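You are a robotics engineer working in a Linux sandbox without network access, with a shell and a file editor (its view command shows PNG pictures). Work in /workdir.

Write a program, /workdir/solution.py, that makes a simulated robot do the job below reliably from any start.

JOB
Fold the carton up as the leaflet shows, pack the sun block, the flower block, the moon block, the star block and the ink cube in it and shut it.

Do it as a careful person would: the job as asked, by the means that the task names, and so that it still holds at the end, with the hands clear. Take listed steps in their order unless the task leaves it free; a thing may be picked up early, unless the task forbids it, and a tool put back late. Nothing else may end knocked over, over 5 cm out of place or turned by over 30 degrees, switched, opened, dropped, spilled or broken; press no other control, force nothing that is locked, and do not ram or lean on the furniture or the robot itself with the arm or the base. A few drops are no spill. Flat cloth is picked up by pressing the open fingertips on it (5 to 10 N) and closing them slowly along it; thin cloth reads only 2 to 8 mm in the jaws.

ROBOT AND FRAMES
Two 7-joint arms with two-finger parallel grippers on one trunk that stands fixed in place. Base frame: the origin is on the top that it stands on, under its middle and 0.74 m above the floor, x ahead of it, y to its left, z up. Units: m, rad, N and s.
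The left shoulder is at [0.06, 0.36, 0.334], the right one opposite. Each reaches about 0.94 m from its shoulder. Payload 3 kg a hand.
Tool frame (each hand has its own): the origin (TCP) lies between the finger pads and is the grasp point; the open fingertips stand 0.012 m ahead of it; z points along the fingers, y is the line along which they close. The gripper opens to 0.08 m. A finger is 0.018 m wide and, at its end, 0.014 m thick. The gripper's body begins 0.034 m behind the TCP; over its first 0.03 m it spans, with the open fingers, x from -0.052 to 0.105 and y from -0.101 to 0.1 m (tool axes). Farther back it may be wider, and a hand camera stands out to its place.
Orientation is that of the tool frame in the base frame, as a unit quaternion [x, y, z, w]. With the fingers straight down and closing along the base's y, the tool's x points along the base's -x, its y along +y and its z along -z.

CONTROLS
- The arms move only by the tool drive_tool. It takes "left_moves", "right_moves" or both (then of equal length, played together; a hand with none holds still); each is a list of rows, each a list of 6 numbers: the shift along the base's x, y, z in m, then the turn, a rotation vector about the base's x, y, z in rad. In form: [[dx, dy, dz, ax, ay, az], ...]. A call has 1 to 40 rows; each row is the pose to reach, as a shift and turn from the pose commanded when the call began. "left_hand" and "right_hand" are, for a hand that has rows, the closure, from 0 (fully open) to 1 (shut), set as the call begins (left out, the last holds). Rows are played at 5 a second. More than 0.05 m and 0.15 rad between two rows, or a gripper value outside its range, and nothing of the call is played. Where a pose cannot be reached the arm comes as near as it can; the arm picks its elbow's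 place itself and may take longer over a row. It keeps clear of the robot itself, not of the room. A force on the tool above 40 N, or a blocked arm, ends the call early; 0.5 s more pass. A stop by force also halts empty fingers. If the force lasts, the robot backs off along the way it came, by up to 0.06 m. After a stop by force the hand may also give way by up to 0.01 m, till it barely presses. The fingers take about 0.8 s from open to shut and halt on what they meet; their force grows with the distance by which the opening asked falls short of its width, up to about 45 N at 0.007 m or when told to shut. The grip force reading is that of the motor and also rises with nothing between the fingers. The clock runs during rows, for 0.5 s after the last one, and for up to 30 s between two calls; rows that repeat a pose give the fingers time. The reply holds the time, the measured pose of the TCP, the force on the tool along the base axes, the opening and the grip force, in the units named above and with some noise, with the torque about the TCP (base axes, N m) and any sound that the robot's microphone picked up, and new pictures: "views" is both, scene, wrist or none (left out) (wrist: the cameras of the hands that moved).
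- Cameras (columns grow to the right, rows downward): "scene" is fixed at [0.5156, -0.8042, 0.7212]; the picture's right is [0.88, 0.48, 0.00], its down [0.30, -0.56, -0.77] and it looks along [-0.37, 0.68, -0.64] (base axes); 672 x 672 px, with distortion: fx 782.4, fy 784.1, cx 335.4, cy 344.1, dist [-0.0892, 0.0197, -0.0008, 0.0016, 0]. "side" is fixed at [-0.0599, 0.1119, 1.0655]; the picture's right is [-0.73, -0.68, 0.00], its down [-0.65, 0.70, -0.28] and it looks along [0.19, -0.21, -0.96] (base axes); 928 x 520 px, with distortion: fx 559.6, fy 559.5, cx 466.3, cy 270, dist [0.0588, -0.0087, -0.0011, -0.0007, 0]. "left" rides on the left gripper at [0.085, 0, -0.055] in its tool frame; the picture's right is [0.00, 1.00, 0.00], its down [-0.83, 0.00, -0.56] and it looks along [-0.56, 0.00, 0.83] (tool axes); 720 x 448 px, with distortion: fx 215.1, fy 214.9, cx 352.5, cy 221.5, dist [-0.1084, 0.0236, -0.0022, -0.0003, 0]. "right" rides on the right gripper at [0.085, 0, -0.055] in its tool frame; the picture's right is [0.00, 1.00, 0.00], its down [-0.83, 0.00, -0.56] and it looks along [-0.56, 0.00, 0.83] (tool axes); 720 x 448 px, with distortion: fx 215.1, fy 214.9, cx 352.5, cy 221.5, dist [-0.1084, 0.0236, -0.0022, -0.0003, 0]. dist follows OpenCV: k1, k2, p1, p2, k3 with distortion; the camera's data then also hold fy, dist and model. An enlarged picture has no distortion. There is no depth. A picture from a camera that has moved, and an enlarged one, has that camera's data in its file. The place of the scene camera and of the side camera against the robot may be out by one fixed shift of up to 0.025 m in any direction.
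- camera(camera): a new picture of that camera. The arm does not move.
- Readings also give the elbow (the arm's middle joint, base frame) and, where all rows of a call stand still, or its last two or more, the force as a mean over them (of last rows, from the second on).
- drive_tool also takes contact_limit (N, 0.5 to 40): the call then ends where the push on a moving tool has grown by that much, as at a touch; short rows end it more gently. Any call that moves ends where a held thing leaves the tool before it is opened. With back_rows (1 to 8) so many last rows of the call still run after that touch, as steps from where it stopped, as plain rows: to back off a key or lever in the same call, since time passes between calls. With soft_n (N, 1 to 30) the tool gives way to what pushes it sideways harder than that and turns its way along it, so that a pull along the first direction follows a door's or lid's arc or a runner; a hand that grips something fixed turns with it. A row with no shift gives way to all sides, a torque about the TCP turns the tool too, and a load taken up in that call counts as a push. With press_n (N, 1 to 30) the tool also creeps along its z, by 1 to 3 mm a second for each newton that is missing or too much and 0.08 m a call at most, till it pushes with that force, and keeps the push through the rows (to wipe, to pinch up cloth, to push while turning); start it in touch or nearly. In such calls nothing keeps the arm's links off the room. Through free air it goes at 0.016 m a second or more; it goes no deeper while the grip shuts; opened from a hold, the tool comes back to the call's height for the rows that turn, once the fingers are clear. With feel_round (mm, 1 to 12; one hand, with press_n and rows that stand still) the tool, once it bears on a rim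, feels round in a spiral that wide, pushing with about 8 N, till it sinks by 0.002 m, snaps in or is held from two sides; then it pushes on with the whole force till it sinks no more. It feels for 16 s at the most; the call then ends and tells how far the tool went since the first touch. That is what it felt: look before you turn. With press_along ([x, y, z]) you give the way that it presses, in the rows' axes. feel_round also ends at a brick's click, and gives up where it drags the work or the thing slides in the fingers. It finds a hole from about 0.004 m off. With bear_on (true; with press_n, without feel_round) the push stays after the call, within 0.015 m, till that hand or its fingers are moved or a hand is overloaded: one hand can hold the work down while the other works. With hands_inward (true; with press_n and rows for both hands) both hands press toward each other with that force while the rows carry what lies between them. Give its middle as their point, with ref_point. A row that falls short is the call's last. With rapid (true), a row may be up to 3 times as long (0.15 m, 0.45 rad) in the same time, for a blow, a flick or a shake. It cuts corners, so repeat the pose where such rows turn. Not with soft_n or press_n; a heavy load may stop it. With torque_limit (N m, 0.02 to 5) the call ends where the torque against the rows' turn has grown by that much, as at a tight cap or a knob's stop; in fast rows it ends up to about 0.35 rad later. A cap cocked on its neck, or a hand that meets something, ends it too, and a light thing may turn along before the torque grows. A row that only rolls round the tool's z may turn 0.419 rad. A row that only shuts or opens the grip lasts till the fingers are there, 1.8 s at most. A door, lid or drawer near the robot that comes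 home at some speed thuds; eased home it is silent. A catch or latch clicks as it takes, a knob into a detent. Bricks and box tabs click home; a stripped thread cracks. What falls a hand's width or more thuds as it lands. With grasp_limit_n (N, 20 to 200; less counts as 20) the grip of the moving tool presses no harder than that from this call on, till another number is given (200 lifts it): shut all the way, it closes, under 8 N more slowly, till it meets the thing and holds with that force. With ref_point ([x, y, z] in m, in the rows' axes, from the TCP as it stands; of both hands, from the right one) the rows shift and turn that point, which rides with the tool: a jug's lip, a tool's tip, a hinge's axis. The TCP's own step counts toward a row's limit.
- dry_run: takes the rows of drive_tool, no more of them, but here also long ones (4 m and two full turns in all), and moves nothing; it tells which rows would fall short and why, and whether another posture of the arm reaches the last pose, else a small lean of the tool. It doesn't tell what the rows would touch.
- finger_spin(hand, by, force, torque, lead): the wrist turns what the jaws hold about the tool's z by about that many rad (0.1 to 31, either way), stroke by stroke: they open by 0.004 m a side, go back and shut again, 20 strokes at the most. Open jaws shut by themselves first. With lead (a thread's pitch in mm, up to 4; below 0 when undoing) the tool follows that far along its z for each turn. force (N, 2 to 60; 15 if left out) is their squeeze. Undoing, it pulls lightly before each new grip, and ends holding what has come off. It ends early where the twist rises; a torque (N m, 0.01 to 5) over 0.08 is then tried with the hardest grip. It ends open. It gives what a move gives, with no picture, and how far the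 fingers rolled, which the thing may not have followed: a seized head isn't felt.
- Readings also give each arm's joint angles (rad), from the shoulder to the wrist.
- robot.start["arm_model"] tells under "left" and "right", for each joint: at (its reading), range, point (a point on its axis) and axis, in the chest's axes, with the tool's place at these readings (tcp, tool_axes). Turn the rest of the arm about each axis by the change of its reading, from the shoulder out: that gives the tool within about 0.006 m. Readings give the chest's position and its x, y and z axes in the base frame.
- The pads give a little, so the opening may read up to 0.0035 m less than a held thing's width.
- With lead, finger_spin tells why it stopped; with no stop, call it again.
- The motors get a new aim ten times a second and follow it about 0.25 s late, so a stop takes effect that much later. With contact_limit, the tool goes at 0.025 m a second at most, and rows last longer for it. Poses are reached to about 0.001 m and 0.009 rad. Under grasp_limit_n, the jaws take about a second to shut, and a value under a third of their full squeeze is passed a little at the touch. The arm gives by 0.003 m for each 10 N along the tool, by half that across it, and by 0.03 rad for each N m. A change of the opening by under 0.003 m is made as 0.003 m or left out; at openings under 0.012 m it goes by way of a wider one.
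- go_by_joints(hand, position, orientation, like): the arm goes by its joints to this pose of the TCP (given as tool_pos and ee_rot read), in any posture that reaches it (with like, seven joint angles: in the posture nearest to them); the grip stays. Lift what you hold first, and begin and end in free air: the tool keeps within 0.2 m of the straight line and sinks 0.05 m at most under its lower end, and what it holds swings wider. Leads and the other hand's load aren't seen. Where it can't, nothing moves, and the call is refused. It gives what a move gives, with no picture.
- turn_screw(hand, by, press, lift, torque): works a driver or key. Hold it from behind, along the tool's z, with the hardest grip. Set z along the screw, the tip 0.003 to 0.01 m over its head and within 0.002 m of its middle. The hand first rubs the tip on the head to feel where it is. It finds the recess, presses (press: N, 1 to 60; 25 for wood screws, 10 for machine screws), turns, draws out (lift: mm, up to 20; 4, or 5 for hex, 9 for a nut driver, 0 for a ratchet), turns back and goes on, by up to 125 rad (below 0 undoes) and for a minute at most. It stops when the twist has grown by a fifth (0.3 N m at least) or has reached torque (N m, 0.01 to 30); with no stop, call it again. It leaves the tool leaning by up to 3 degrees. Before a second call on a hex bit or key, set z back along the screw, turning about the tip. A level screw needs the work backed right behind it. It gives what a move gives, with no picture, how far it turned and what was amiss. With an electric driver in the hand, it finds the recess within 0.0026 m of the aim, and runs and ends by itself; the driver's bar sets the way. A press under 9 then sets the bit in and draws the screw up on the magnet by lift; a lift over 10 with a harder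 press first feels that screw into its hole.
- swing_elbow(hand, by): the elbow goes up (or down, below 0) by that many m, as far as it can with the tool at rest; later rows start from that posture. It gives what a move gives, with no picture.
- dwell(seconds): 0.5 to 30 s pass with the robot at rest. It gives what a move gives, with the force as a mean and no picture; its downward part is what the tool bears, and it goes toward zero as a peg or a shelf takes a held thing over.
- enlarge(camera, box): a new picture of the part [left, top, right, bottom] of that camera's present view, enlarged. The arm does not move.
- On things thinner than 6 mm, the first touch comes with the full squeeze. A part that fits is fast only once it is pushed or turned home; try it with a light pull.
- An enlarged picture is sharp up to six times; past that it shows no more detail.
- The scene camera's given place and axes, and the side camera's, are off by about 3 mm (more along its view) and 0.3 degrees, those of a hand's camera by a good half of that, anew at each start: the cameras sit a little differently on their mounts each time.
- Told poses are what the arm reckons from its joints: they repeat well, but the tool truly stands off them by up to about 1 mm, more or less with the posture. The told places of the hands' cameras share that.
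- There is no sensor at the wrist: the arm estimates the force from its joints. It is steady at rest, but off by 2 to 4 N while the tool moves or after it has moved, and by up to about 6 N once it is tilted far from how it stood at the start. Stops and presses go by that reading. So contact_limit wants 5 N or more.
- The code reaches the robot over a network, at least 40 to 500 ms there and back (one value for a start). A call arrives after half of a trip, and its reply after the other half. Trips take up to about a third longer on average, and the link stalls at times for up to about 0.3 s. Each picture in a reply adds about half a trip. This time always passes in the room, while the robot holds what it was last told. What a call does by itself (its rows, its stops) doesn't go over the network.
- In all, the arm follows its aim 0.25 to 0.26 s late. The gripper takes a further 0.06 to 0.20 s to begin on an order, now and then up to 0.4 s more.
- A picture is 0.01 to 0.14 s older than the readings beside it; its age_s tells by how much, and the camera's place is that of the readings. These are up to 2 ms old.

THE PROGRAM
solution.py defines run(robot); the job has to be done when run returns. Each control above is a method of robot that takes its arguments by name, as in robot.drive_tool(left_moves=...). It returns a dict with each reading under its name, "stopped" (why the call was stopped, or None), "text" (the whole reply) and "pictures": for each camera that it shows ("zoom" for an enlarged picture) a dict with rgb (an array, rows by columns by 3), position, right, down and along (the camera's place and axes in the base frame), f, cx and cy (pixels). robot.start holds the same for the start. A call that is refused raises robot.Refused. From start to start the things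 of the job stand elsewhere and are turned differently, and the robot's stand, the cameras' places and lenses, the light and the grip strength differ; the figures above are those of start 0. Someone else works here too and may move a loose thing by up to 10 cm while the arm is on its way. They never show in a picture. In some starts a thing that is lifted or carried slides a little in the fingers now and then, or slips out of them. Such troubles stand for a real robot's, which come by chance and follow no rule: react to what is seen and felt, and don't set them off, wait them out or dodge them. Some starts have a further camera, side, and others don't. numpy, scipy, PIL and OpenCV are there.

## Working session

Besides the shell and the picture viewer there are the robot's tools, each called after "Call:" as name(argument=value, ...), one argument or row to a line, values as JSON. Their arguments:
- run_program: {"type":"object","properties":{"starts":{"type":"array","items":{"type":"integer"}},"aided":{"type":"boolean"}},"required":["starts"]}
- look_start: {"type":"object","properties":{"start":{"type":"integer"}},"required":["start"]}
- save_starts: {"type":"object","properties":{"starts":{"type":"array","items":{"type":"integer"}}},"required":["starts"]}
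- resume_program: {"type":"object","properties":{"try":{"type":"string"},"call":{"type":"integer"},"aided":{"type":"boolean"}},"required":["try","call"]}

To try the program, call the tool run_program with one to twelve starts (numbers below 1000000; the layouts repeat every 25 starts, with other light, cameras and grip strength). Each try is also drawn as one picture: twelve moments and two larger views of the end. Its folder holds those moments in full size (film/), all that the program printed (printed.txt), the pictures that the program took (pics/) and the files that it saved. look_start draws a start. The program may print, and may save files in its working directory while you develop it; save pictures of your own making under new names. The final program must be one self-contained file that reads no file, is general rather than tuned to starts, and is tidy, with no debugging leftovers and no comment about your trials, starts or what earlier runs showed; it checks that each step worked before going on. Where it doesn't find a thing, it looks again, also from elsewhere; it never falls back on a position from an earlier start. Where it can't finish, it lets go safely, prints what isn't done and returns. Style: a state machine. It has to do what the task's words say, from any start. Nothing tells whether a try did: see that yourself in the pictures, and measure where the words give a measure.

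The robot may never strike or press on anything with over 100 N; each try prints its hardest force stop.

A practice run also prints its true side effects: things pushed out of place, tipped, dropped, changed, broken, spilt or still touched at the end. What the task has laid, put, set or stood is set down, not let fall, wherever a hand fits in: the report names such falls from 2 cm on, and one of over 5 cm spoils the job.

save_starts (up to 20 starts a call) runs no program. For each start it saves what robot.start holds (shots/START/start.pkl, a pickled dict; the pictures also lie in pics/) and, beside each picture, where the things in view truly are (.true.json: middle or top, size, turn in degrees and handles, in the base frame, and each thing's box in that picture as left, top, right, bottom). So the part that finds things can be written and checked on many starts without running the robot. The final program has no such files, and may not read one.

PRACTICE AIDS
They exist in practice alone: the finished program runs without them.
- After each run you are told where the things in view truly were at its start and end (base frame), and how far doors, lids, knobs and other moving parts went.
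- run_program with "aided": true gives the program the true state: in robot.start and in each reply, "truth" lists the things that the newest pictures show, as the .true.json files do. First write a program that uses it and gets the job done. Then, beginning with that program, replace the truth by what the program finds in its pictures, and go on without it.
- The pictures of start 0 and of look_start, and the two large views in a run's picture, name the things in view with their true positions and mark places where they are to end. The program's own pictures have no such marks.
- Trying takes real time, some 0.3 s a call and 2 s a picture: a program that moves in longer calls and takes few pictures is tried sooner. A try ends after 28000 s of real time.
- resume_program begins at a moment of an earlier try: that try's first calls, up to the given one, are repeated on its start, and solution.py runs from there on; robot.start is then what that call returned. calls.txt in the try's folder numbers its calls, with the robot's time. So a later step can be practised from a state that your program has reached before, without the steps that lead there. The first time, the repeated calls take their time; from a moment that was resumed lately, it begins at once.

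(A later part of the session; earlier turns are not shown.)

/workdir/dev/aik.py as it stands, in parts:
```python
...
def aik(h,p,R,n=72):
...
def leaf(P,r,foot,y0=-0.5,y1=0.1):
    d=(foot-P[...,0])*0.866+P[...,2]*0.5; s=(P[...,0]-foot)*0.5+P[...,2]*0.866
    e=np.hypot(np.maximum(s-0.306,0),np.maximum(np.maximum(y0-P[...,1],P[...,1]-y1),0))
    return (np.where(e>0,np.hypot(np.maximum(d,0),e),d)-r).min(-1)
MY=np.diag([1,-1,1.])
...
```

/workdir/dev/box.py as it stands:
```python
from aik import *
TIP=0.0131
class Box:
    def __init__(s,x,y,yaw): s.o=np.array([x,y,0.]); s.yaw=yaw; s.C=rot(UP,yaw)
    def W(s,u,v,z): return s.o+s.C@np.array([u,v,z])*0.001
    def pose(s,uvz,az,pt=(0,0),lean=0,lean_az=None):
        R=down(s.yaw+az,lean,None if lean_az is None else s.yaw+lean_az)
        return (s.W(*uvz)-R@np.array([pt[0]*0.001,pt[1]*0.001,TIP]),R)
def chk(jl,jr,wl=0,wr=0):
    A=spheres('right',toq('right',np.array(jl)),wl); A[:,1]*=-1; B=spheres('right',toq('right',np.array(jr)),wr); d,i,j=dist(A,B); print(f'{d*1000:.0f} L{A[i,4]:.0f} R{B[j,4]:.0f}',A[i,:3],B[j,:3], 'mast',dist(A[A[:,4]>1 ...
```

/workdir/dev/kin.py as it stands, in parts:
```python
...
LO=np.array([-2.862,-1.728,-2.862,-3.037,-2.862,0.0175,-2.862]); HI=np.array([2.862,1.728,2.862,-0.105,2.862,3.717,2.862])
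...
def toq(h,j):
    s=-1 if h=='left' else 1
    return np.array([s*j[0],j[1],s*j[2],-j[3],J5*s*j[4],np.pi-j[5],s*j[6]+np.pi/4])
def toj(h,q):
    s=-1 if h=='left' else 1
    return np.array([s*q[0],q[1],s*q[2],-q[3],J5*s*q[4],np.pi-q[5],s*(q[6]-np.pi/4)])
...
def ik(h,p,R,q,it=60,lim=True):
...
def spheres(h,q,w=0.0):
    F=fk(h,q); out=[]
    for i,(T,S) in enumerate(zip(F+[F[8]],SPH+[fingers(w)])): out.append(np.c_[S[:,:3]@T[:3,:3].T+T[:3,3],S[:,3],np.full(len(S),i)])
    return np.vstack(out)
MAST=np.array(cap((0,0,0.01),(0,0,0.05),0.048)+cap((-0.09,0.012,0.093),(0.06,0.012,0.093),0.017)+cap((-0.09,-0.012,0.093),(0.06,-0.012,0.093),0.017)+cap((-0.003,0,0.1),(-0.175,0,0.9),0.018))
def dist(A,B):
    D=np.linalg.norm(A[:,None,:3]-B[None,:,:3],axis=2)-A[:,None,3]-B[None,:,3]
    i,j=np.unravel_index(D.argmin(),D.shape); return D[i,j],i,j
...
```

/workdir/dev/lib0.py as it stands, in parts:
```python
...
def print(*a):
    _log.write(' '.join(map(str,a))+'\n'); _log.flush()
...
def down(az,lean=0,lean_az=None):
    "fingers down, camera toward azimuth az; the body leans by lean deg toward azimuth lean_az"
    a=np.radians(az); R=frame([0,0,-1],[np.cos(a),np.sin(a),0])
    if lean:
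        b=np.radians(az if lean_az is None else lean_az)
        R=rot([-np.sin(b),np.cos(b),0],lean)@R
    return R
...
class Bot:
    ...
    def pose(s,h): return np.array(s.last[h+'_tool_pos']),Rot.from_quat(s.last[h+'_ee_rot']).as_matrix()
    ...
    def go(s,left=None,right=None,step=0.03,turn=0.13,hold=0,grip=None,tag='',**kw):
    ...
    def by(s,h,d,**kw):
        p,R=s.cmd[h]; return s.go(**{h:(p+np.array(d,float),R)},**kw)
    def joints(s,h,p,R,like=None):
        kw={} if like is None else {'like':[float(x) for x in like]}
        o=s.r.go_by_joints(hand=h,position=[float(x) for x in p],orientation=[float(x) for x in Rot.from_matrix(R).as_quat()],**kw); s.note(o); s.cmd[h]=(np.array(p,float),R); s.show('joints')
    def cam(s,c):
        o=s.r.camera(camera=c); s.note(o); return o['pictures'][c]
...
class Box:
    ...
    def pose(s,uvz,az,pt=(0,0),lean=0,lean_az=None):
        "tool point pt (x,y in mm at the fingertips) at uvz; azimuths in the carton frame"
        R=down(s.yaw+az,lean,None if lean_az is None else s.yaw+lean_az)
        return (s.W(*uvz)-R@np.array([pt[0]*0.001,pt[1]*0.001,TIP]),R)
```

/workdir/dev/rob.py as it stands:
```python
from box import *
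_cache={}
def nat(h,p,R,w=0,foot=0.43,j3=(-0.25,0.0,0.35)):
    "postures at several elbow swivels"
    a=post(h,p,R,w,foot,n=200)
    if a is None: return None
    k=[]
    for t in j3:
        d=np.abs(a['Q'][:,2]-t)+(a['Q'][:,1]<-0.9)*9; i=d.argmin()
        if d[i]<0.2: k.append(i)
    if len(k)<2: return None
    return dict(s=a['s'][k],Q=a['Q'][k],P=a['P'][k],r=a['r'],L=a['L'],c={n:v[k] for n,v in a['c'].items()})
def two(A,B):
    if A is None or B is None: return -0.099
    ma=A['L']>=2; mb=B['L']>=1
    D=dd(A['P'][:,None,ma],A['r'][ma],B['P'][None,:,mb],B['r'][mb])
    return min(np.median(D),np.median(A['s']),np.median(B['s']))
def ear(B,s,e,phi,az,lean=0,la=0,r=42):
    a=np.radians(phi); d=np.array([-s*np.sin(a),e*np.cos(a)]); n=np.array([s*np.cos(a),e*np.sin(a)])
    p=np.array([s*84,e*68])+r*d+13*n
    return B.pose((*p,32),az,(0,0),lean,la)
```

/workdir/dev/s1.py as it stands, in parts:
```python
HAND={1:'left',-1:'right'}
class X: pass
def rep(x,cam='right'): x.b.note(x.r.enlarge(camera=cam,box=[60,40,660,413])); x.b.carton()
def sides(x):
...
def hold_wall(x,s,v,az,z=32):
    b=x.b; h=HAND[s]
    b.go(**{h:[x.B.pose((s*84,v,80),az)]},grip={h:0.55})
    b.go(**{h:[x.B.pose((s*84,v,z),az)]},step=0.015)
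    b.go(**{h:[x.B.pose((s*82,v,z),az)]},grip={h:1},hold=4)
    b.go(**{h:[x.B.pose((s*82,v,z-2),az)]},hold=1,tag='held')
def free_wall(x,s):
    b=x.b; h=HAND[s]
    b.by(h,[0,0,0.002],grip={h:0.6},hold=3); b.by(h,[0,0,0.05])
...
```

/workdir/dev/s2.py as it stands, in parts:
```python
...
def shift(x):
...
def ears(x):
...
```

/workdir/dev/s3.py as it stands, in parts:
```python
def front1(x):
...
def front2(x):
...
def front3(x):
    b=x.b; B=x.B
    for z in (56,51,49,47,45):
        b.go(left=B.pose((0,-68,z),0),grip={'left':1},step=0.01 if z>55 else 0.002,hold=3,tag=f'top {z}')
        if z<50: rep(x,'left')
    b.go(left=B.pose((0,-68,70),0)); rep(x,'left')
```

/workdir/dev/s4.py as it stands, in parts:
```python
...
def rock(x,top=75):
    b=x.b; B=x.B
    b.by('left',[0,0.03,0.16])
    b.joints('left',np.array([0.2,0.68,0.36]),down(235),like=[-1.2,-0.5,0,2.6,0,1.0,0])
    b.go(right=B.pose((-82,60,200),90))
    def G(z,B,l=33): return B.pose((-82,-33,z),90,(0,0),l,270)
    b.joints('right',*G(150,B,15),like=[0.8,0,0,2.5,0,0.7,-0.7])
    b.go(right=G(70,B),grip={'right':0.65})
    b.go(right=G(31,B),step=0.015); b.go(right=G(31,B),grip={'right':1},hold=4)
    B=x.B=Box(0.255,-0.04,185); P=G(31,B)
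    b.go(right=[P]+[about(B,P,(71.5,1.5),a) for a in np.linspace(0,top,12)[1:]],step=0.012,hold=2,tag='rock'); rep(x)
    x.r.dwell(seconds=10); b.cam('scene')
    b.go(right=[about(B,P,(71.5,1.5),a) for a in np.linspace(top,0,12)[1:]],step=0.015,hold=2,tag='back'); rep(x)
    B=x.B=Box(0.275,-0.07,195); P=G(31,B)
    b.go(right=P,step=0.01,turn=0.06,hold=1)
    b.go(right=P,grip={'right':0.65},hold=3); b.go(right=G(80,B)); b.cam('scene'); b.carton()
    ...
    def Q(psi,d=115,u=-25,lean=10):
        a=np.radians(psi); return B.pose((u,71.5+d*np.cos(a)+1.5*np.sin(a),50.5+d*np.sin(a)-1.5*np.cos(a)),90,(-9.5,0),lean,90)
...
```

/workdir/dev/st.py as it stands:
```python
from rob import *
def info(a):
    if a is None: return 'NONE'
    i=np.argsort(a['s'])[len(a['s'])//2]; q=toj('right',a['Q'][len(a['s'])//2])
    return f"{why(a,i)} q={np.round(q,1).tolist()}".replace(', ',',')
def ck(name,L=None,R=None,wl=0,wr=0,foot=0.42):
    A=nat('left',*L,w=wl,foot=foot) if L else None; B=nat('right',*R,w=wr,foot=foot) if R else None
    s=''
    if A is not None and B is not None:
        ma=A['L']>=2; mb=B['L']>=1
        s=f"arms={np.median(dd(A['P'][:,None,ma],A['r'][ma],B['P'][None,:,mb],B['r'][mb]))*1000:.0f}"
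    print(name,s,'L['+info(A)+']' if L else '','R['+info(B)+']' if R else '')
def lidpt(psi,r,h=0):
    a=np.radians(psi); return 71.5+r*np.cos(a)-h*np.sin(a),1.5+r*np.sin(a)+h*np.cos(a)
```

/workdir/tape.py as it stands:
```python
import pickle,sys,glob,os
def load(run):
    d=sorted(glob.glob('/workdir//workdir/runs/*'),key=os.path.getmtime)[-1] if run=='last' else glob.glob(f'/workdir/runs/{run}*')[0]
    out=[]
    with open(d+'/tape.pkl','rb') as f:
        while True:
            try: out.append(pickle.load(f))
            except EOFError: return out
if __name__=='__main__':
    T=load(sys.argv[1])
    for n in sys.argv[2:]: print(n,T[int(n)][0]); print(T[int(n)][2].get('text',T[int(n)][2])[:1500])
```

View /workdir/v/m.png

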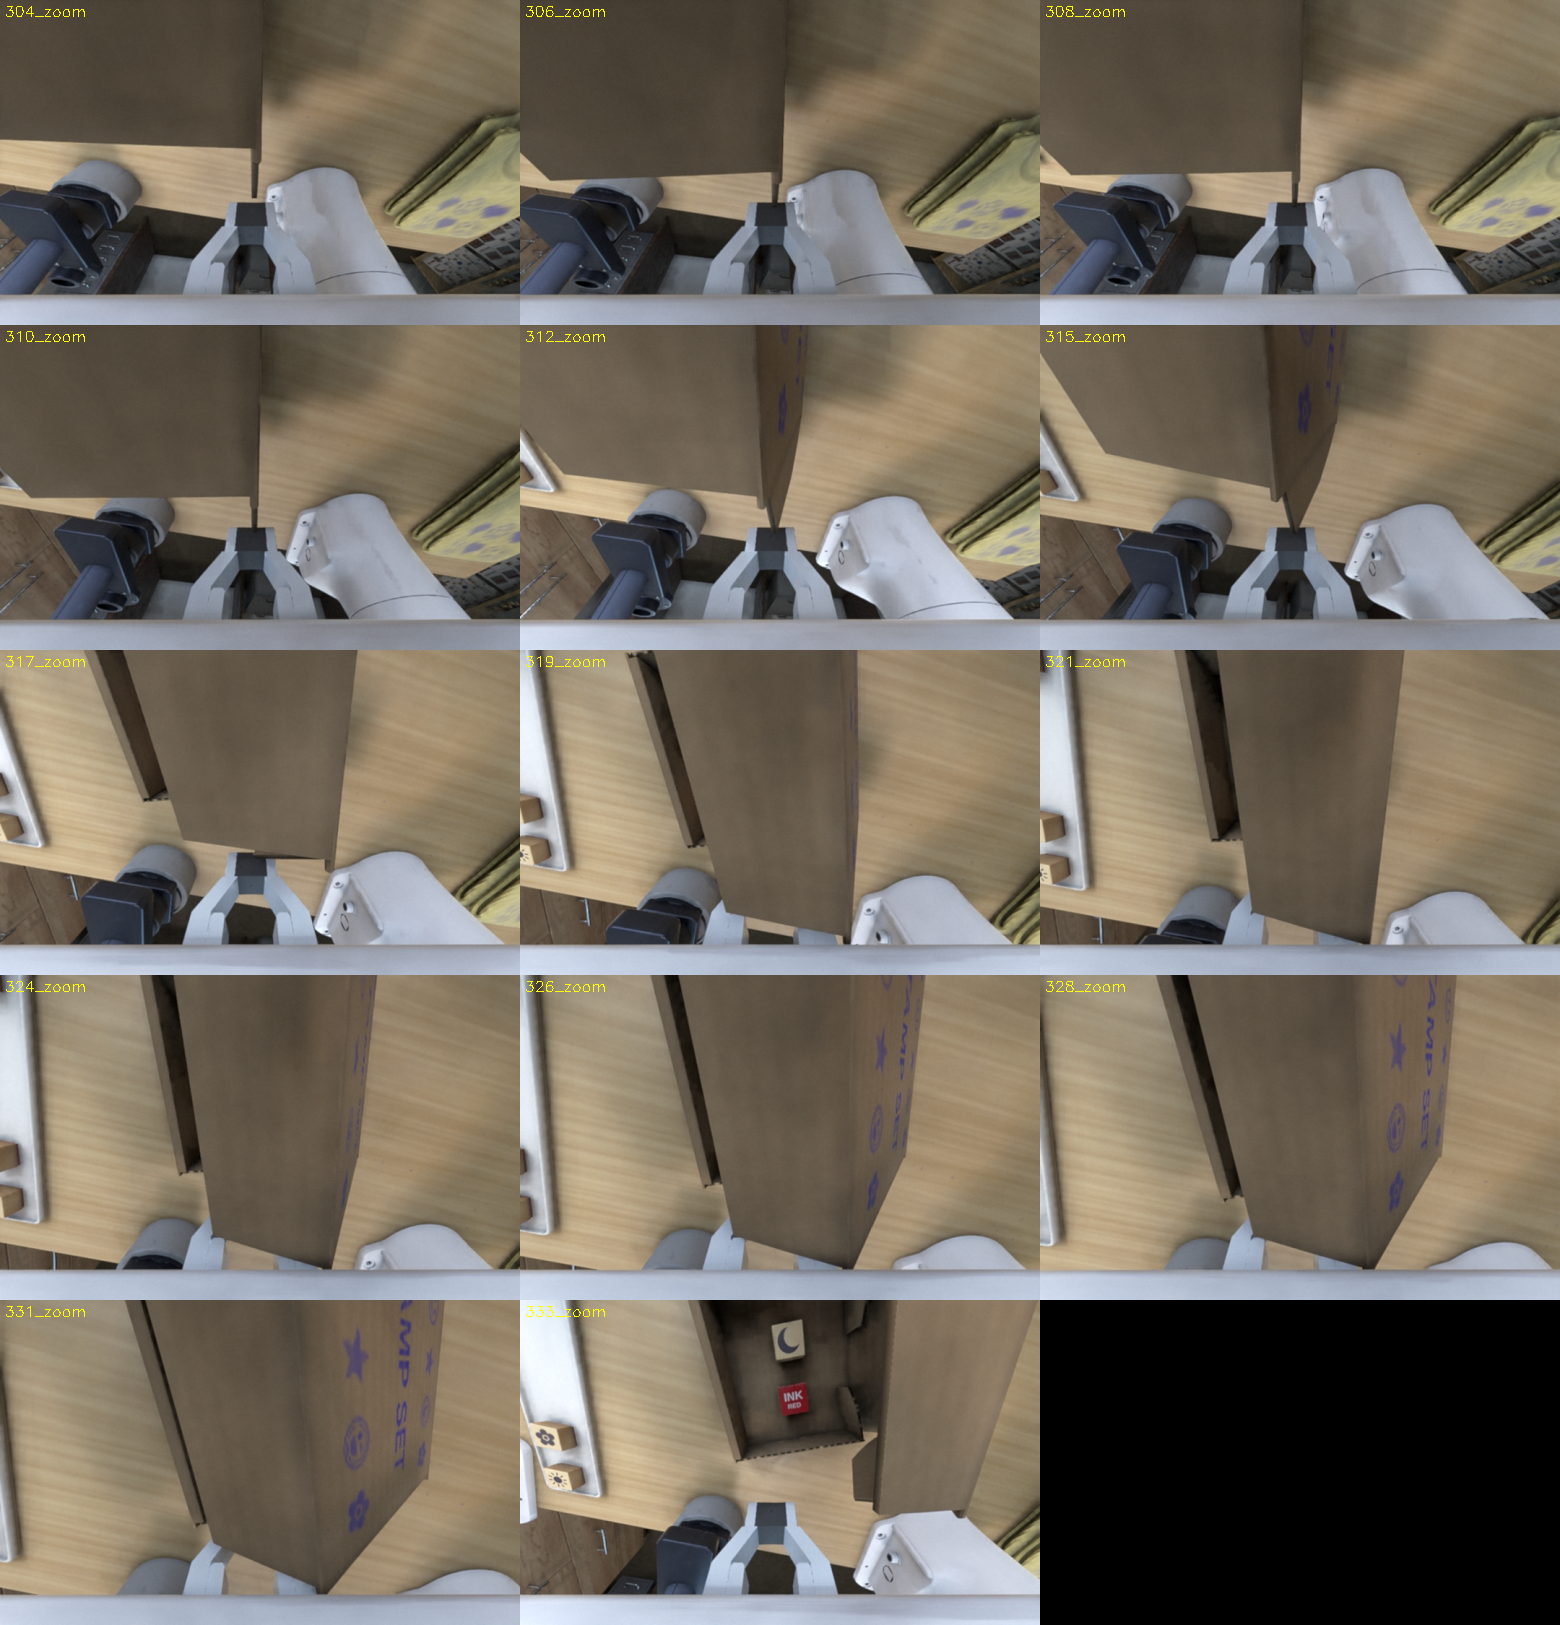

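```bash
cd /workdir; cat > dev/s5.py <<'E'
def wings(x):
    b=x.b; robot=x.r; dz=x.dz; H,L=78,40; E=H+L
    b.by('left',[0,0.06,0.12])
    b.go(left=[(np.array([0.25,0.12,0.25]),down(150))])
    b.go(right=[x.B.pose((-82,60,100),90)]); hold_wall(x,-1,20,90)
    B=x.B=Box(0.235,0.03,180)
    b.go(right=B.pose((-82,20,33),90),step=0.01,hold=1,tag='shifted'); free_wall(x,-1)
    def P(s,u,z,lean=0,v=190): return B.pose((s*u,v,z+dz[s]),0,(-s*9.5,0),lean,0 if s>0 else 180)
    b.go(right=[B.pose((-100,100,100),45),P(-1,E+6,80)],grip={'right':0.4})
    b.go(left=[P(1,60,200,0,0),P(1,E+6,130,0,120),P(1,E+6,80)],grip={'left':0.4}); rep(x,'left')
    def both(seq,**kw): return b.go(left=[P(1,*a) for a in seq],right=[P(-1,*a) for a in seq],hold=1,**kw)
    both([(E+6,6)])
    both([(E+6,0.3,-3),(E+2,0.3,-3),(E,0,-3),(E-2,-0.3,-3),(E-2,6,-3)],step=0.003,tag='edge')
    def gap(): return (b.pose('right')[0][0]-b.pose('left')[0][0])*1000
    both([(E-2,12,-3)],step=0.003,tag='lift'); g0=gap(); rep(x,'left')
    for u in (4,6,8,10,12):
        both([(E-u,12,-3)],step=0.002,tag=f'sq {u}'); print('shrunk',g0-gap()); rep(x,'left')
        if g0-gap()>2.5: break
    def dig(t,pre,lean=-3):
        t=np.radians(t); r=L-pre; return (H+r*np.cos(t)+0.7*np.sin(t),1.5+r*np.sin(t)-0.7*np.cos(t),lean)
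    both([dig(22,5.5),dig(26,5),dig(30,5),dig(35,5),dig(44,5)],step=0.003,tag='42'); rep(x,'left'); rep(x)
    both([dig(35,4),dig(28,2),dig(22,0),dig(20,-5),(E+4,4,0),(E-2.5,6,0)],step=0.005,tag='seat'); rep(x,'left'); rep(x)
    def arc(t,pre,lean=0):
        t=np.radians(t); return (H+L*np.cos(t)+1.5*np.sin(t)-pre, min(L-9,L*np.sin(t)-10),lean)
    def over(t,r=30):
        a=np.radians(t); k=(t-90)/60
        return (H+r*np.cos(a)+1.5*np.sin(a),1.5+r*np.sin(a)-1.5*np.cos(a),15*min(1,k*1.2))
    def one(s,seq,**kw): return b.go(**{HAND[s]:[P(s,*a) for a in seq]},hold=1,**kw)
    for s in (-1,1):
        one(s,[arc(27,3),arc(32,4),arc(38,4),arc(45,3)]+[arc(t,2) for t in (55,65,75,90)],step=0.005,tag='90'); rep(x,HAND[s])
        one(s,[over(t) for t in (105,115,125,135,145,155,162)],step=0.007,tag='over'); rep(x,HAND[s])
        robot.dwell(seconds=10)
        one(s,[over(t) for t in (145,125,115,105,95)]+[(H+14,31,0)],step=0.01,tag='off')
        if s<0: one(s,[(H+14,20,10),(H+14,7,18),(H+3,7,18)],step=0.007,tag='low stop')
        rep(x,HAND[s])
    b.go(left=P(1,100,80),right=P(-1,100,80,10),tag='up'); rep(x,'left'); rep(x); b.cam('scene')
E
cat > dev/e21.py <<'E'
def run(robot):
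    x=X(); x.r=robot; b=x.b=Bot(robot)
    sides(x); shift(x); ears(x); front1(x); front2(x); front3(x); wings(x)
E
./fk e21 040 158
cat > lw <<'E'
#!/bin/bash
/workdir/lg $1 | sed "s/'[lr][sfb]e\?': [0-9.]*,\? \?//g; s/'\(wt\|iw\|fw\)': [0-9.]*,\? \?//g"
E
chmod +x lw
```

```text
166  r=[317,9,45] q=[-1.7,-0.4,2.7,2.5,0.5,0.3,-1.0] | arms -31L8R5@10/12
167  r=[317,9,47] q=[-1.7,-0.4,2.7,2.5,0.5,0.3,-1.0] | arms -31L8R5@0/4
168  r=[317,9,97] q=[-1.5,-0.2,2.6,2.6,0.3,0.4,-0.8] | arms -33L8R5@0/2
169  r=[369,-161,92] q=[-1.5,-0.1,2.1,2.8,0.3,0.3,0.4] | arms -24L8R5@0/14
170  l=[102,-160,93] q=[1.3,0.4,0.2,2.3,-0.1,0.5,1.6] | l mast 3@10/14
172  l=[102,-160,19] q=[1.3,0.5,0.1,2.3,-0.2,0.3,1.6] r=[369,-161,18] q=[-1.9,-0.4,2.7,2.7,1.1,0.2,-0.2] | l mast 19@2/4
173  l=[110,-160,19] q=[1.2,0.5,0.2,2.3,-0.1,0.3,1.5] r=[360,-161,18] q=[-2.0,-0.4,2.8,2.7,1.2,0.1,-0.3] | r lim 4J3@5/10
174  l=[110,-160,25] q=[1.2,0.5,0.2,2.3,-0.1,0.4,1.5] r=[360,-161,24] q=[-1.9,-0.4,2.8,2.7,1.1,0.1,-0.2] | r lim 21J3@0/3
178  l=[123,-160,39] q=[1.2,0.5,0.2,2.3,-0.1,0.4,1.5] r=[348,-161,38] q=[-1.8,-0.3,2.7,2.8,1.0,0.1,-0.2] | arms 20L6R6@7/9
181  l=[110,-160,19] q=[1.3,0.5,0.1,2.3,-0.2,0.3,1.6] r=[360,-161,18] q=[-1.9,-0.4,2.7,2.7,1.1,0.2,-0.2] | l mast 20@8/12
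184  r=[322,-161,42] q=[-1.8,-0.3,2.6,2.8,1.0,0.2,-0.0] | arms 19L6R5@12/14

end
```

```bash
cd /workdir; python3 - <<'E'
s=open('dev/s5.py').read()
s=s.replace("""    b.by('left',[0,0.06,0.12])
    b.go(left=[(np.array([0.25,0.12,0.25]),down(150))])
    b.go(right=[x.B.pose((-82,60,100),90)]); hold_wall(x,-1,20,90)
""","""    b.by('left',[0,0.03,0.16])
    b.joints('left',np.array([0.4,0.33,0.3]),down(160),like=[0,-0.5,0,2.6,0,1.0,0])
    b.go(right=x.B.pose((-82,60,200),90))
    b.joints('right',*x.B.pose((-82,20,150),90),like=[0.8,0,0,2.5,0,0.7,-0.7]); hold_wall(x,-1,20,90)
""")
s=s.replace("b.go(left=[P(1,60,200,0,0),P(1,E+6,130,0,120),P(1,E+6,80)],grip={'left':0.4})","b.go(left=[P(1,0,200,0,0),P(1,50,150,0,160),P(1,E+6,100),P(1,E+6,80)],grip={'left':0.4})")
open('dev/s5.py','w').write(s)
E
./fk e21 040 158
```

```text
161  r=[347,-131,212] q=[-2.1,0.4,2.8,2.8,-0.2,0.7,-0.7] | r lim 20J4@0/5
171  l=[101,-160,93] q=[0.7,0.5,0.8,2.3,-0.6,0.6,1.9] | arms -26L6R5@17/23
173  l=[101,-160,19] q=[0.8,0.7,0.6,2.2,-0.8,0.5,2.1] r=[368,-160,19] q=[0.7,0.3,-0.1,2.8,0.4,0.1,0.3] | arms 14L6R5@2/4; l lim 6J7@2/4
174  l=[110,-160,20] q=[0.8,0.7,0.6,2.2,-0.8,0.5,2.0] r=[360,-160,19] q=[0.8,0.3,-0.1,2.8,0.4,-0.0,0.3] | arms -18L6R5@5/10; l lim 14J7@0/10
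175  l=[110,-160,26] q=[0.7,0.7,0.6,2.2,-0.8,0.5,2.0] r=[360,-160,25] q=[0.8,0.3,-0.1,2.8,0.4,-0.0,0.3] | arms -17L6R5@0/3
177  l=[112,-160,26] q=[0.7,0.7,0.6,2.2,-0.8,0.5,2.0] r=[358,-160,25] q=[0.8,0.3,-0.1,2.8,0.4,-0.0,0.3] | arms -20L6R5@0/2
179  l=[123,-160,39] q=[0.7,0.6,0.7,2.2,-0.7,0.5,1.9] r=[347,-160,38] q=[0.9,0.2,-0.2,2.8,0.4,0.0,0.4] | arms -35L6R5@7/9
182  l=[110,-160,19] q=[0.8,0.7,0.6,2.2,-0.8,0.5,2.0] r=[360,-160,19] q=[0.7,0.3,-0.0,2.8,0.4,0.0,0.3] | arms -32L6R5@0/12; l lim 6J7@8/12
185  r=[322,-160,43] q=[0.9,0.2,-0.1,2.9,0.4,0.1,0.4] | arms -33L6R5@12/14
187  r=[297,-160,22] q=[0.7,0.3,0.0,2.8,0.5,0.3,0.2] | arms -20L6R5@0/8
190  r=[336,-160,44] q=[0.8,0.2,-0.1,2.9,0.3,0.1,0.4] | arms -27L6R5@5/9
191  r=[329,-160,16] q=[0.6,0.3,0.0,2.7,0.4,0.4,0.2] | arms -2L6R5@0/8
193  l=[148,-160,43] q=[0.7,0.6,0.6,2.2,-0.8,0.5,1.9] | arms 12L6R5@12/14; l lim 15J7@0/14
195  l=[172,-160,22] q=[0.9,0.6,0.4,2.2,-1.0,0.6,2.2] | arms 17L6R5@0/8; l lim -42J7@6/8
198  l=[133,-160,44] q=[0.7,0.6,0.6,2.2,-0.7,0.5,1.9] | arms 15L6R5@5/9; l lim -40J7@0/9
200  l=[125,-160,93] q=[0.7,0.5,0.7,2.3,-0.6,0.6,1.9] r=[347,-160,91] q=[0.7,0.0,-0.1,2.8,0.2,0.5,0.4] | arms 21L6R5@1/3

end
```

```bash
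cd /workdir; python3 - <<'E'
import sys; sys.path.insert(0,'dev')
from tape import load
import numpy as np
T=load('034')
for i in (2,5,9,14,17,19,21,24,27,29,31):
    o=T[i][2]
    if 'left_tool_pos' in o: print(i,np.round(o['left_tool_pos'],3),np.round(o['left_joint angles'],1),np.round(o['right_tool_pos'],3),np.round(o['right_joint angles'],1))
E
cd dev; cat > t10.py <<'E'
from st import *
B=Box(0.235,0.03,180)
def P(s,u,z,lean=0,v=190): return B.pose((s*u,v,z),0,(-s*9.5,0),lean,0 if s>0 else 180)
for nm,L,R in (('edge',P(1,124,0,-3),P(-1,124,0,-3)),('44',P(1,103,25,-3),P(-1,103,25,-3)),('r90',P(1,115,6),P(-1,78,30)),('r160',P(1,115,6),P(-1,50,14,15)),('l90',P(1,78,30),P(-1,81,7,18)),('l160',P(1,50,14,15),P(-1,81,7,18))):
    J=(-0.6,-0.3,0,0.3,0.6)
    A=nat('left',*L,foot=0.435,j3=J); Bq=nat('right',*R,foot=0.435,j3=J)
    ma=A['L']>=2; mb=Bq['L']>=1
    D=dd(A['P'][:,None,ma],A['r'][ma],Bq['P'][None,:,mb],Bq['r'][mb])
    print(nm,'L j3',A['Q'][:,2].round(1),(A['s']*1000).round(),'R j3',Bq['Q'][:,2].round(1),(Bq['s']*1000).round()); print((D*1000).round())
E
python3 t10.py
```

```text
2 [ 0.109 -0.15   0.019] [ 1.8  0.5 -0.2  2.3  0.4  0.3  1.5] [ 0.39  -0.075  0.02 ] [ 0.6  0.4  0.1  2.6 -0.2  0.2  0.6]
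5 [ 0.1   -0.155  0.019] [ 1.7  0.5 -0.1  2.3  0.4  0.3  1.2] [ 0.379 -0.155  0.019] [ 0.6  0.4 -0.1  2.8 -0.2 -0.   0.8]
9 [ 0.111 -0.155  0.045] [ 1.7  0.5 -0.2  2.3  0.3  0.4  1.2] [ 0.368 -0.155  0.046] [ 0.7  0.2 -0.1  2.8 -0.2  0.   0.8]
14 [ 0.102 -0.155  0.019] [ 1.7  0.5 -0.2  2.3  0.3  0.3  1.3] [ 0.307 -0.155  0.038] [0.3 0.2 0.4 2.8 0.2 0.4 0.4]
19 [ 0.174 -0.156  0.038] [ 1.9  0.6 -0.5  2.3  0.   0.3  1.5] [ 0.339 -0.155  0.018] [0.2 0.3 0.3 2.7 0.1 0.4 0.4]
21 [ 0.174 -0.156  0.038] [ 1.9  0.6 -0.5  2.3  0.   0.3  1.5] [ 0.339 -0.155  0.018] [0.2 0.3 0.3 2.7 0.1 0.4 0.4]
24 [ 0.131 -0.154  0.093] [ 1.7  0.4 -0.3  2.3  0.2  0.5  1.3] [ 0.352 -0.156  0.091] [0.2 0.1 0.4 2.8 0.2 0.5 0.4]
27 [0.175 0.085 0.016] [ 1.1  0.3  0.2  2.9  0.7 -0.1 -0.9] [ 0.352 -0.156  0.091] [0.2 0.1 0.4 2.8 0.2 0.5 0.4]
29 [0.19  0.145 0.1  ] [-0.1  0.4  1.4  2.8  2.2 -0.5 -2.6] [ 0.352 -0.156  0.091] [0.2 0.1 0.4 2.8 0.2 0.5 0.4]
31 [0.19  0.145 0.1  ] [-0.1  0.4  1.4  2.7  2.2 -0.5 -2.6] [ 0.323 -0.155  0.045] [ 0.4  0.2  0.2  2.9 -0.4  0.1 -0.6]
edge L j3 [-0.6 -0.3 -0.   0.3  0.6] [-27.  26.  32.  28.  27.] R j3 [-0.3 -0.   0.2] [52. 52. 52.]
[[62. 62. 59.]
 [62. 62. 59.]
 [62. 62. 59.]
 [50. 62. 59.]
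 [26. 62. 59.]]
44 L j3 [-0.6 -0.3  0.   0.3  0.6] [10. 40. 40. 40. 40.] R j3 [-0.6 -0.3  0.   0.3  0.5] [67. 58. 54. 64. 66.]
[[ 19.  19.  10.  37.  47.]
 [ 19.  19.  10.  37.  47.]
 [ 19.  19.  10.  37.  47.]
 [ 16.   5.  10.  37.  47.]
 [ -4. -20.  10.  37.  47.]]
r90 L j3 [-0.6 -0.3 -0.   0.3  0.6] [-18.  25.  26.  30.  16.] R j3 [-0.6 -0.3 -0.   0.3  0.6] [54. 45. 37. 45. 54.]
[[ 28.  29.  -1.  18.  42.]
 [ 28.  29.  -1.  18.  42.]
 [ 28.  17.  -1.  18.  42.]
 [  7.  -9.  -9.  18.  42.]
 [-13. -30. -23.  18.  42.]]
r160 L j3 [-0.6 -0.3 -0.   0.3  0.6] [-18.  25.  26.  30.  16.] R j3 [-0.6 -0.3  0.   0.3  0.6] [61. 61. 58. 54. 53.]
[[42. 42. 42. 42. 31.]
 [42. 42. 42. 42. 31.]
 [42. 42. 42. 38. 31.]
 [34. 26. 20. 17. 22.]
 [14.  6. -2. -5.  7.]]
l90 L j3 [-0.6 -0.3  0.   0.3  0.6] [20. 52. 52. 52. 45.] R j3 [-0.6 -0.3  0.   0.3  0.6] [50. 50. 50. 50. 50.]
[[40. 40. 40. 40. 37.]
 [40. 40. 40. 40. 37.]
 [40. 40. 40. 40. 37.]
 [40. 40. 34. 31. 32.]
 [31. 23. 14. 10. 19.]]
l160 L j3 [-0.6 -0.3  0. ] [11. 32. 22.] R j3 [-0.6 -0.3  0.   0.3  0.6] [50. 50. 50. 50. 50.]
[[31. 31. 31. 31. 31.]
 [31. 31. 31. 31. 31.]
 [31. 31. 31. 30. 31.]]
```

```bash
cd /workdir; python3 - <<'E'
s=open('dev/s5.py').read()
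s=s.replace("b.go(right=[B.pose((-100,100,100),45),P(-1,E+6,80)],grip={'right':0.4})","b.go(right=[B.pose((-100,100,100),45)],grip={'right':0.4}); b.joints('right',*P(-1,E+6,90),like=[0.2,0.1,0.4,2.8,-0.1,0.4,0.6])")
s=s.replace("b.go(left=[P(1,0,200,0,0),P(1,50,150,0,160),P(1,E+6,100),P(1,E+6,80)],grip={'left':0.4})","b.go(left=[P(1,20,200,0,0)],grip={'left':0.4}); b.joints('left',*P(1,90,160,0,160),like=[1.7,0.3,-0.2,2.3,0.2,0.6,1.3]); b.go(left=P(1,E+6,80))")
open('dev/s5.py','w').write(s)
E
./fk e21 040 158
```

```text
161  r=[347,-131,212] q=[-2.1,0.4,2.8,2.8,-0.2,0.7,-0.7] | r lim 20J4@0/5
173 joints l=[135,-130,173] q=[1.7,0.1,-0.3,2.4,0.0,0.6,1.4] | arms 5L6R5@13/16
174  l=[102,-160,93] q=[1.7,0.4,-0.2,2.3,0.2,0.5,1.4] | arms 18L6R5@0/4; l mast 21@3/4
176  l=[102,-160,19] q=[1.7,0.5,-0.1,2.3,0.2,0.3,1.3] r=[368,-160,19] q=[0.1,0.4,0.3,2.7,-0.9,0.1,1.2] | l mast 21@0/4
190  r=[297,-160,22] q=[-0.2,0.4,0.7,2.8,-0.4,0.3,0.8] | arms 17L6R5@0/8
193  r=[336,-160,44] q=[0.1,0.2,0.4,2.8,-0.7,0.1,1.1] | arms 17L6R5@4/9
198  l=[173,-160,22] q=[1.9,0.6,-0.4,2.3,-0.0,0.3,1.5] | l mast 16@4/8
201  l=[133,-160,44] q=[1.6,0.5,-0.2,2.3,0.2,0.4,1.3] | l mast 16@0/9

end
```

```bash
cd /workdir; sed -i "s/b.joints('left',\*P(1,90,160,0,160),like=\[1.7,0.3,-0.2,2.3,0.2,0.6,1.3\])/b.joints('left',*P(1,112,150,0,170),like=[1.7,0.3,-0.1,2.3,0.2,0.6,1.3])/; s/b.joints('right',\*P(-1,E+6,90),like=\[0.2,0.1,0.4,2.8,-0.1,0.4,0.6\])/b.joints('right',*P(-1,E+10,80),like=[0.3,0.1,0.3,2.8,0,0.4,0.6])/" dev/s5.py; ./fk e21 040 158
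```

```text
161  r=[347,-131,212] q=[-2.1,0.4,2.8,2.8,-0.2,0.7,-0.7] | r lim 20J4@0/5
173 joints l=[113,-140,163] q=[1.7,0.1,-0.2,2.4,0.0,0.6,1.4] | arms 13L8R5@6/16
174  l=[102,-160,93] q=[1.7,0.3,-0.2,2.3,0.1,0.5,1.4] | l mast 22@2/3
176  l=[102,-160,19] q=[1.6,0.5,-0.1,2.3,0.2,0.3,1.4] r=[368,-160,19] q=[0.4,0.3,0.1,2.8,-0.4,0.1,0.9] | l mast 21@0/4
177  l=[110,-160,20] q=[1.5,0.5,-0.0,2.3,0.2,0.3,1.3] r=[360,-160,19] q=[0.6,0.3,-0.1,2.8,-0.4,-0.0,0.9] | arms 18L6R5@8/10
178  l=[110,-160,26] q=[1.5,0.5,-0.0,2.3,0.2,0.4,1.3] r=[360,-160,25] q=[0.6,0.3,-0.1,2.8,-0.4,-0.0,0.9] | arms 18L6R5@1/3
180  l=[112,-160,26] q=[1.5,0.5,-0.0,2.3,0.2,0.4,1.3] r=[358,-160,25] q=[0.6,0.3,-0.1,2.8,-0.4,-0.0,0.9] | arms 14L6R5@0/2
182  l=[123,-160,39] q=[1.5,0.5,-0.1,2.3,0.2,0.4,1.3] r=[347,-160,38] q=[0.6,0.2,-0.1,2.8,-0.4,0.0,0.9] | arms -5L6R5@7/9
185  l=[110,-160,19] q=[1.6,0.5,-0.1,2.3,0.2,0.3,1.4] r=[360,-160,19] q=[0.5,0.3,0.0,2.8,-0.4,0.0,0.9] | arms -1L6R5@0/12
188  r=[322,-160,43] q=[0.5,0.2,0.1,2.9,-0.3,0.1,0.9] | arms 1L6R5@12/14
190  r=[297,-160,22] q=[0.0,0.3,0.5,2.8,-0.0,0.3,0.6] | arms 9L6R5@0/8
193  r=[336,-160,44] q=[0.4,0.2,0.2,2.9,-0.4,0.1,0.9] | arms 5L6R5@5/9
198  l=[172,-160,22] q=[1.8,0.6,-0.4,2.3,-0.1,0.3,1.6] | l mast 17@4/8
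201  l=[133,-160,44] q=[1.6,0.5,-0.1,2.3,0.1,0.4,1.3] | l mast 17@0/9

end
```

```bash
cd /workdir; sed -i "s/b.joints('right',\*P(-1,E+10,80),like=\[0.3,0.1,0.3,2.8,0,0.4,0.6\])/b.joints('right',*P(-1,E+10,80),like=[0.1,0.2,0.4,2.8,-0.4,0.4,0.9])/; s/b.go(left=\[P(1,20,200,0,0)\],grip/b.go(left=[P(1,60,200,0,0)],grip/" dev/s5.py; ./fk e21 040 158
```

```text
161  r=[347,-131,212] q=[-2.1,0.4,2.8,2.8,-0.2,0.7,-0.7] | r lim 20J4@0/5
174  l=[102,-160,93] q=[1.7,0.3,-0.2,2.3,0.1,0.5,1.4] | l mast 22@2/3
176  l=[102,-160,19] q=[1.6,0.5,-0.1,2.3,0.2,0.3,1.4] r=[368,-160,19] q=[0.3,0.3,0.1,2.7,-0.6,0.1,1.1] | l mast 21@0/4
182  l=[123,-160,39] q=[1.5,0.5,-0.1,2.3,0.2,0.4,1.3] r=[347,-160,38] q=[0.4,0.2,0.0,2.8,-0.7,0.0,1.2] | arms 12L6R5@7/9
185  l=[110,-160,19] q=[1.6,0.5,-0.1,2.3,0.2,0.3,1.4] r=[360,-160,19] q=[0.3,0.3,0.1,2.7,-0.6,0.1,1.1] | arms 16L6R5@0/12
188  r=[322,-160,43] q=[0.3,0.2,0.2,2.9,-0.6,0.1,1.1] | arms 12L6R5@12/14
190  r=[297,-160,22] q=[-0.1,0.3,0.6,2.8,-0.2,0.3,0.7] | arms 12L6R5@0/8
193  r=[336,-160,44] q=[0.2,0.2,0.3,2.8,-0.6,0.1,1.0] | arms 11L6R5@5/9
198  l=[172,-160,22] q=[1.8,0.6,-0.4,2.3,-0.1,0.3,1.6] | l mast 17@4/8
201  l=[133,-160,44] q=[1.6,0.5,-0.1,2.3,0.1,0.4,1.3] | l mast 17@0/9

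end
```

```bash
cd /workdir; sed -i "s/B=x.B=Box(0.235,0.03,180)/B=x.B=Box(0.257,0.045,175)/" dev/s5.py; ./fk e21 040 158
```

```text
161  r=[347,-131,212] q=[-2.1,0.4,2.8,2.8,-0.2,0.7,-0.7] | r lim 20J4@0/5
174  l=[107,-133,93] q=[1.6,0.3,-0.1,2.4,0.1,0.4,1.3] | l mast 13@2/3
176  l=[107,-133,19] q=[1.6,0.5,-0.1,2.4,0.2,0.3,1.3] r=[373,-156,19] q=[0.3,0.4,0.2,2.7,-0.6,0.1,1.1] | l mast 7@2/4
177  l=[116,-133,20] q=[1.5,0.5,-0.0,2.4,0.2,0.3,1.2] r=[365,-155,19] q=[0.5,0.3,-0.0,2.7,-0.7,0.0,1.3] | l mast 12@0/10
182  l=[128,-134,39] q=[1.5,0.4,-0.0,2.4,0.2,0.4,1.2] r=[352,-154,38] q=[0.4,0.3,0.0,2.8,-0.7,0.1,1.2] | arms 19L6R5@7/9
185  l=[116,-133,19] q=[1.6,0.5,-0.1,2.4,0.2,0.3,1.3] r=[365,-155,19] q=[0.3,0.3,0.1,2.7,-0.6,0.1,1.1] | l mast 8@8/12
188  r=[327,-152,43] q=[0.3,0.2,0.2,2.8,-0.6,0.1,1.2] | arms 19L6R5@12/14
190  r=[303,-150,22] q=[-0.1,0.3,0.6,2.8,-0.2,0.3,0.8] | arms 16L6R5@0/8
193  r=[342,-153,44] q=[0.2,0.2,0.3,2.8,-0.5,0.1,1.1] | arms 15L6R5@4/9
196  l=[154,-137,43] q=[1.5,0.4,-0.1,2.4,0.1,0.3,1.2] | l mast 16@0/14
198  l=[178,-139,22] q=[1.8,0.6,-0.4,2.3,-0.1,0.2,1.5] | l mast 12@4/8
201  l=[139,-135,44] q=[1.5,0.4,-0.1,2.4,0.1,0.3,1.2] | l mast 12@0/9

end
```

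```bash
cd /workdir/dev; cat > sim.py <<'E'
"offline: follow waypoints with the controller's IK and report the least margins"
from box import *
def arm(h,q,w):
    S=spheres('right',q,w)
    if h=='left': S[:,1]*=-1
    return S
def nearest(h,p,R,like):
    M=MY if h=='left' else np.eye(3); Q=aik('right',M@p,M@R@M,360)
    if not len(Q): return None
    return Q[np.linalg.norm(Q-toq('right',np.array(like)),axis=1).argmin()]
def marg(q,w,foot,hs):
    S={h:arm(h,q[h],w) for h in q}; c={}
    if len(S)>1:
        d,i,j=dist(S['left'][S['left'][:,4]>=2],S['right']); d2=dist(S['right'][S['right'][:,4]>=3],S['left'][S['left'][:,4]<2])[0]; c['arms']=min(d,d2)
    for h in hs:
        A=S[h]; L=A[:,4]; m=A[L>=2]; l=np.minimum(q[h]-LO,HI-q[h]); t=A[(L>=3)&(L<9)]
        c[h[0]+'mast']=dist(m,MAST)[0]; c[h[0]+'own']=min(dist(A[L>=6],A[L<=2])[0],dist(A[L>=8],A[L==5])[0]+0.02)
        c[h[0]+'leaf']=leaf(m[:,:3],m[:,3],foot,y1=0.2)+0.01; c[h[0]+'lim']=l.min()*0.3
    return c
def follow(ways,like,w=0.0,foot=0.435,show=False):
    "ways: list of dict(hand:pose)"
    q={h:nearest(h,*ways[0][h],like[h]) for h in ways[0]}
    if any(v is None for v in q.values()): return {'ik':-0.1}
    cur=dict(ways[0]); out=marg(q,w,foot,q)
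    for k,wy in enumerate(ways[1:]):
        for h,(p,R) in wy.items():
            M=MY if h=='left' else np.eye(3); p0,R0=cur[h]; r=Rot.from_matrix(R@R0.T).as_rotvec(); n=int(max(2,np.linalg.norm(p-p0)/0.02,np.linalg.norm(r)/0.08))
            for t in np.linspace(0,1,n+1)[1:]:
                q[h],ok=ik('right',M@(p0+(p-p0)*t),M@Rot.from_rotvec(r*t).as_matrix()@R0@M,q[h],lim=False)
            cur[h]=(p,R)
        c=marg(q,w,foot,wy)
        if show: print(k+1,{h[0]:toj('right',q[h]).round(1).tolist() for h in wy},low(c))
        for n_,v in c.items(): out[n_]=min(out.get(n_,1),v)
    return out
def low(c): return ' '.join(f'{k}={v*1000:.0f}' for k,v in c.items() if v<0.03)
E
cat > t11.py <<'E'
from sim import *
import itertools
res=[]
for cx,cy,yaw in itertools.product((0.235,0.255,0.275),(0.01,0.035,0.06),(172,180,188,196)):
    B=Box(cx,cy,yaw)
    def P(s,u,z,lean=0,v=190): return B.pose((s*u,v,z),0,(-s*9.5,0),lean,0 if s>0 else 180)
    b=lambda *a:{'left':P(1,*a),'right':P(-1,*a)}
    W=[b(124,80),b(124,0,-3),b(103,25,-3),b(116,6),{'right':P(-1,78,30)},{'right':P(-1,50,14,15)},{'right':P(-1,92,31)},{'right':P(-1,81,7,18)},{'left':P(1,78,30)},{'left':P(1,50,14,15)}]
    best=None
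    for jl,jr in itertools.product((-0.05,),(-0.4,-1.0)):
        c=follow(W,{'left':[1.55,0.3,jl,2.3,0.1,0.5,1.3],'right':[0.15,0.2,0.35,2.8,jr,0.4,0.5-jr]},0.048); s=min(c.values())
        if not best or s>best[0]: best=(round(s*1000),cx,cy,yaw,jl,jr,low(c))
    res.append(best)
for r in sorted(res,reverse=True)[:10]: print(r)
E
time python3 t11.py
```

```text
(18, 0.275, 0.035, 172, -0.05, -0.4, 'arms=18 lmast=19')
(17, 0.235, 0.06, 188, -0.05, -1.0, 'arms=17')
(13, 0.255, 0.01, 172, -0.05, -0.4, 'arms=13 lmast=19 rlim=28')
(13, 0.235, 0.035, 180, -0.05, -0.4, 'arms=13 lmast=19')
(12, 0.255, 0.06, 188, -0.05, -1.0, 'arms=12 rleaf=16')
(12, 0.235, 0.035, 188, -0.05, -1.0, 'arms=12')
(11, 0.255, 0.06, 180, -0.05, -0.4, 'arms=11 lmast=19')
(7, 0.275, 0.01, 180, -0.05, -1.0, 'arms=7 rleaf=21')
(7, 0.255, 0.035, 188, -0.05, -1.0, 'arms=7 rleaf=16')
(5, 0.275, 0.06, 180, -0.05, -0.4, 'arms=5 rleaf=21')
real	0m3.188s
user	0m3.140s
sys	0m0.248s
```

```bash
cd /workdir/dev; cat > t11.py <<'E'
from sim import *
import itertools
res=[]
for cx,cy,yaw in itertools.product((0.235,0.25,0.265),(0.01,0.035,0.06),(172,180,188)):
    B=Box(cx,cy,yaw)
    def P(s,u,z,lean=0,v=190): return B.pose((s*u,v,z),0,(-s*9.5,0),lean,0 if s>0 else 180)
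    b=lambda *a:{'left':P(1,*a),'right':P(-1,*a)}
    W=[b(124,80),b(124,0,-3),b(110,14,-3),b(103,25,2),b(116,6,2),{'right':P(-1,78,30,6)},{'right':P(-1,50,14,18)},{'right':P(-1,92,31,6)},{'right':P(-1,81,7,18)},{'left':P(1,78,30,3)},{'left':P(1,50,14,12)}]
    best=None
    for jl,jr in itertools.product((-0.05,-0.2),(0,-0.4,-1.0)):
        c=follow(W,{'left':[1.55-jl,0.3,jl,2.3,0.1,0.5,1.3],'right':[0.15,0.2,0.35,2.8,jr,0.4,0.5-jr]},0.048); s=min(c.values())
        if not best or s>best[0]: best=(round(s*1000),cx,cy,yaw,jl,jr,low(c))
    res.append(best)
for r in sorted(res,reverse=True)[:10]: print(r)
E
time python3 t11.py
```

```text
(16, 0.235, 0.035, 180, -0.05, 0, 'arms=18 lmast=16')
(15, 0.235, 0.01, 180, -0.05, 0, 'arms=15')
(14, 0.25, 0.035, 180, -0.05, 0, 'arms=14 lmast=26')
(12, 0.265, 0.06, 180, -0.05, 0, 'arms=12 lmast=20 rleaf=30')
(12, 0.265, 0.01, 172, -0.05, 0, 'arms=12 lmast=22')
(12, 0.25, 0.01, 172, -0.05, 0, 'arms=27 lmast=12')
(11, 0.265, 0.035, 180, -0.05, 0, 'arms=11 rleaf=30')
(11, 0.25, 0.01, 180, -0.05, 0, 'arms=11')
(9, 0.25, 0.06, 180, -0.05, 0, 'arms=18 lmast=9')
(7, 0.265, 0.01, 180, -0.05, 0, 'arms=7 rleaf=30')
real	0m6.828s
user	0m6.482s
sys	0m0.536s
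```

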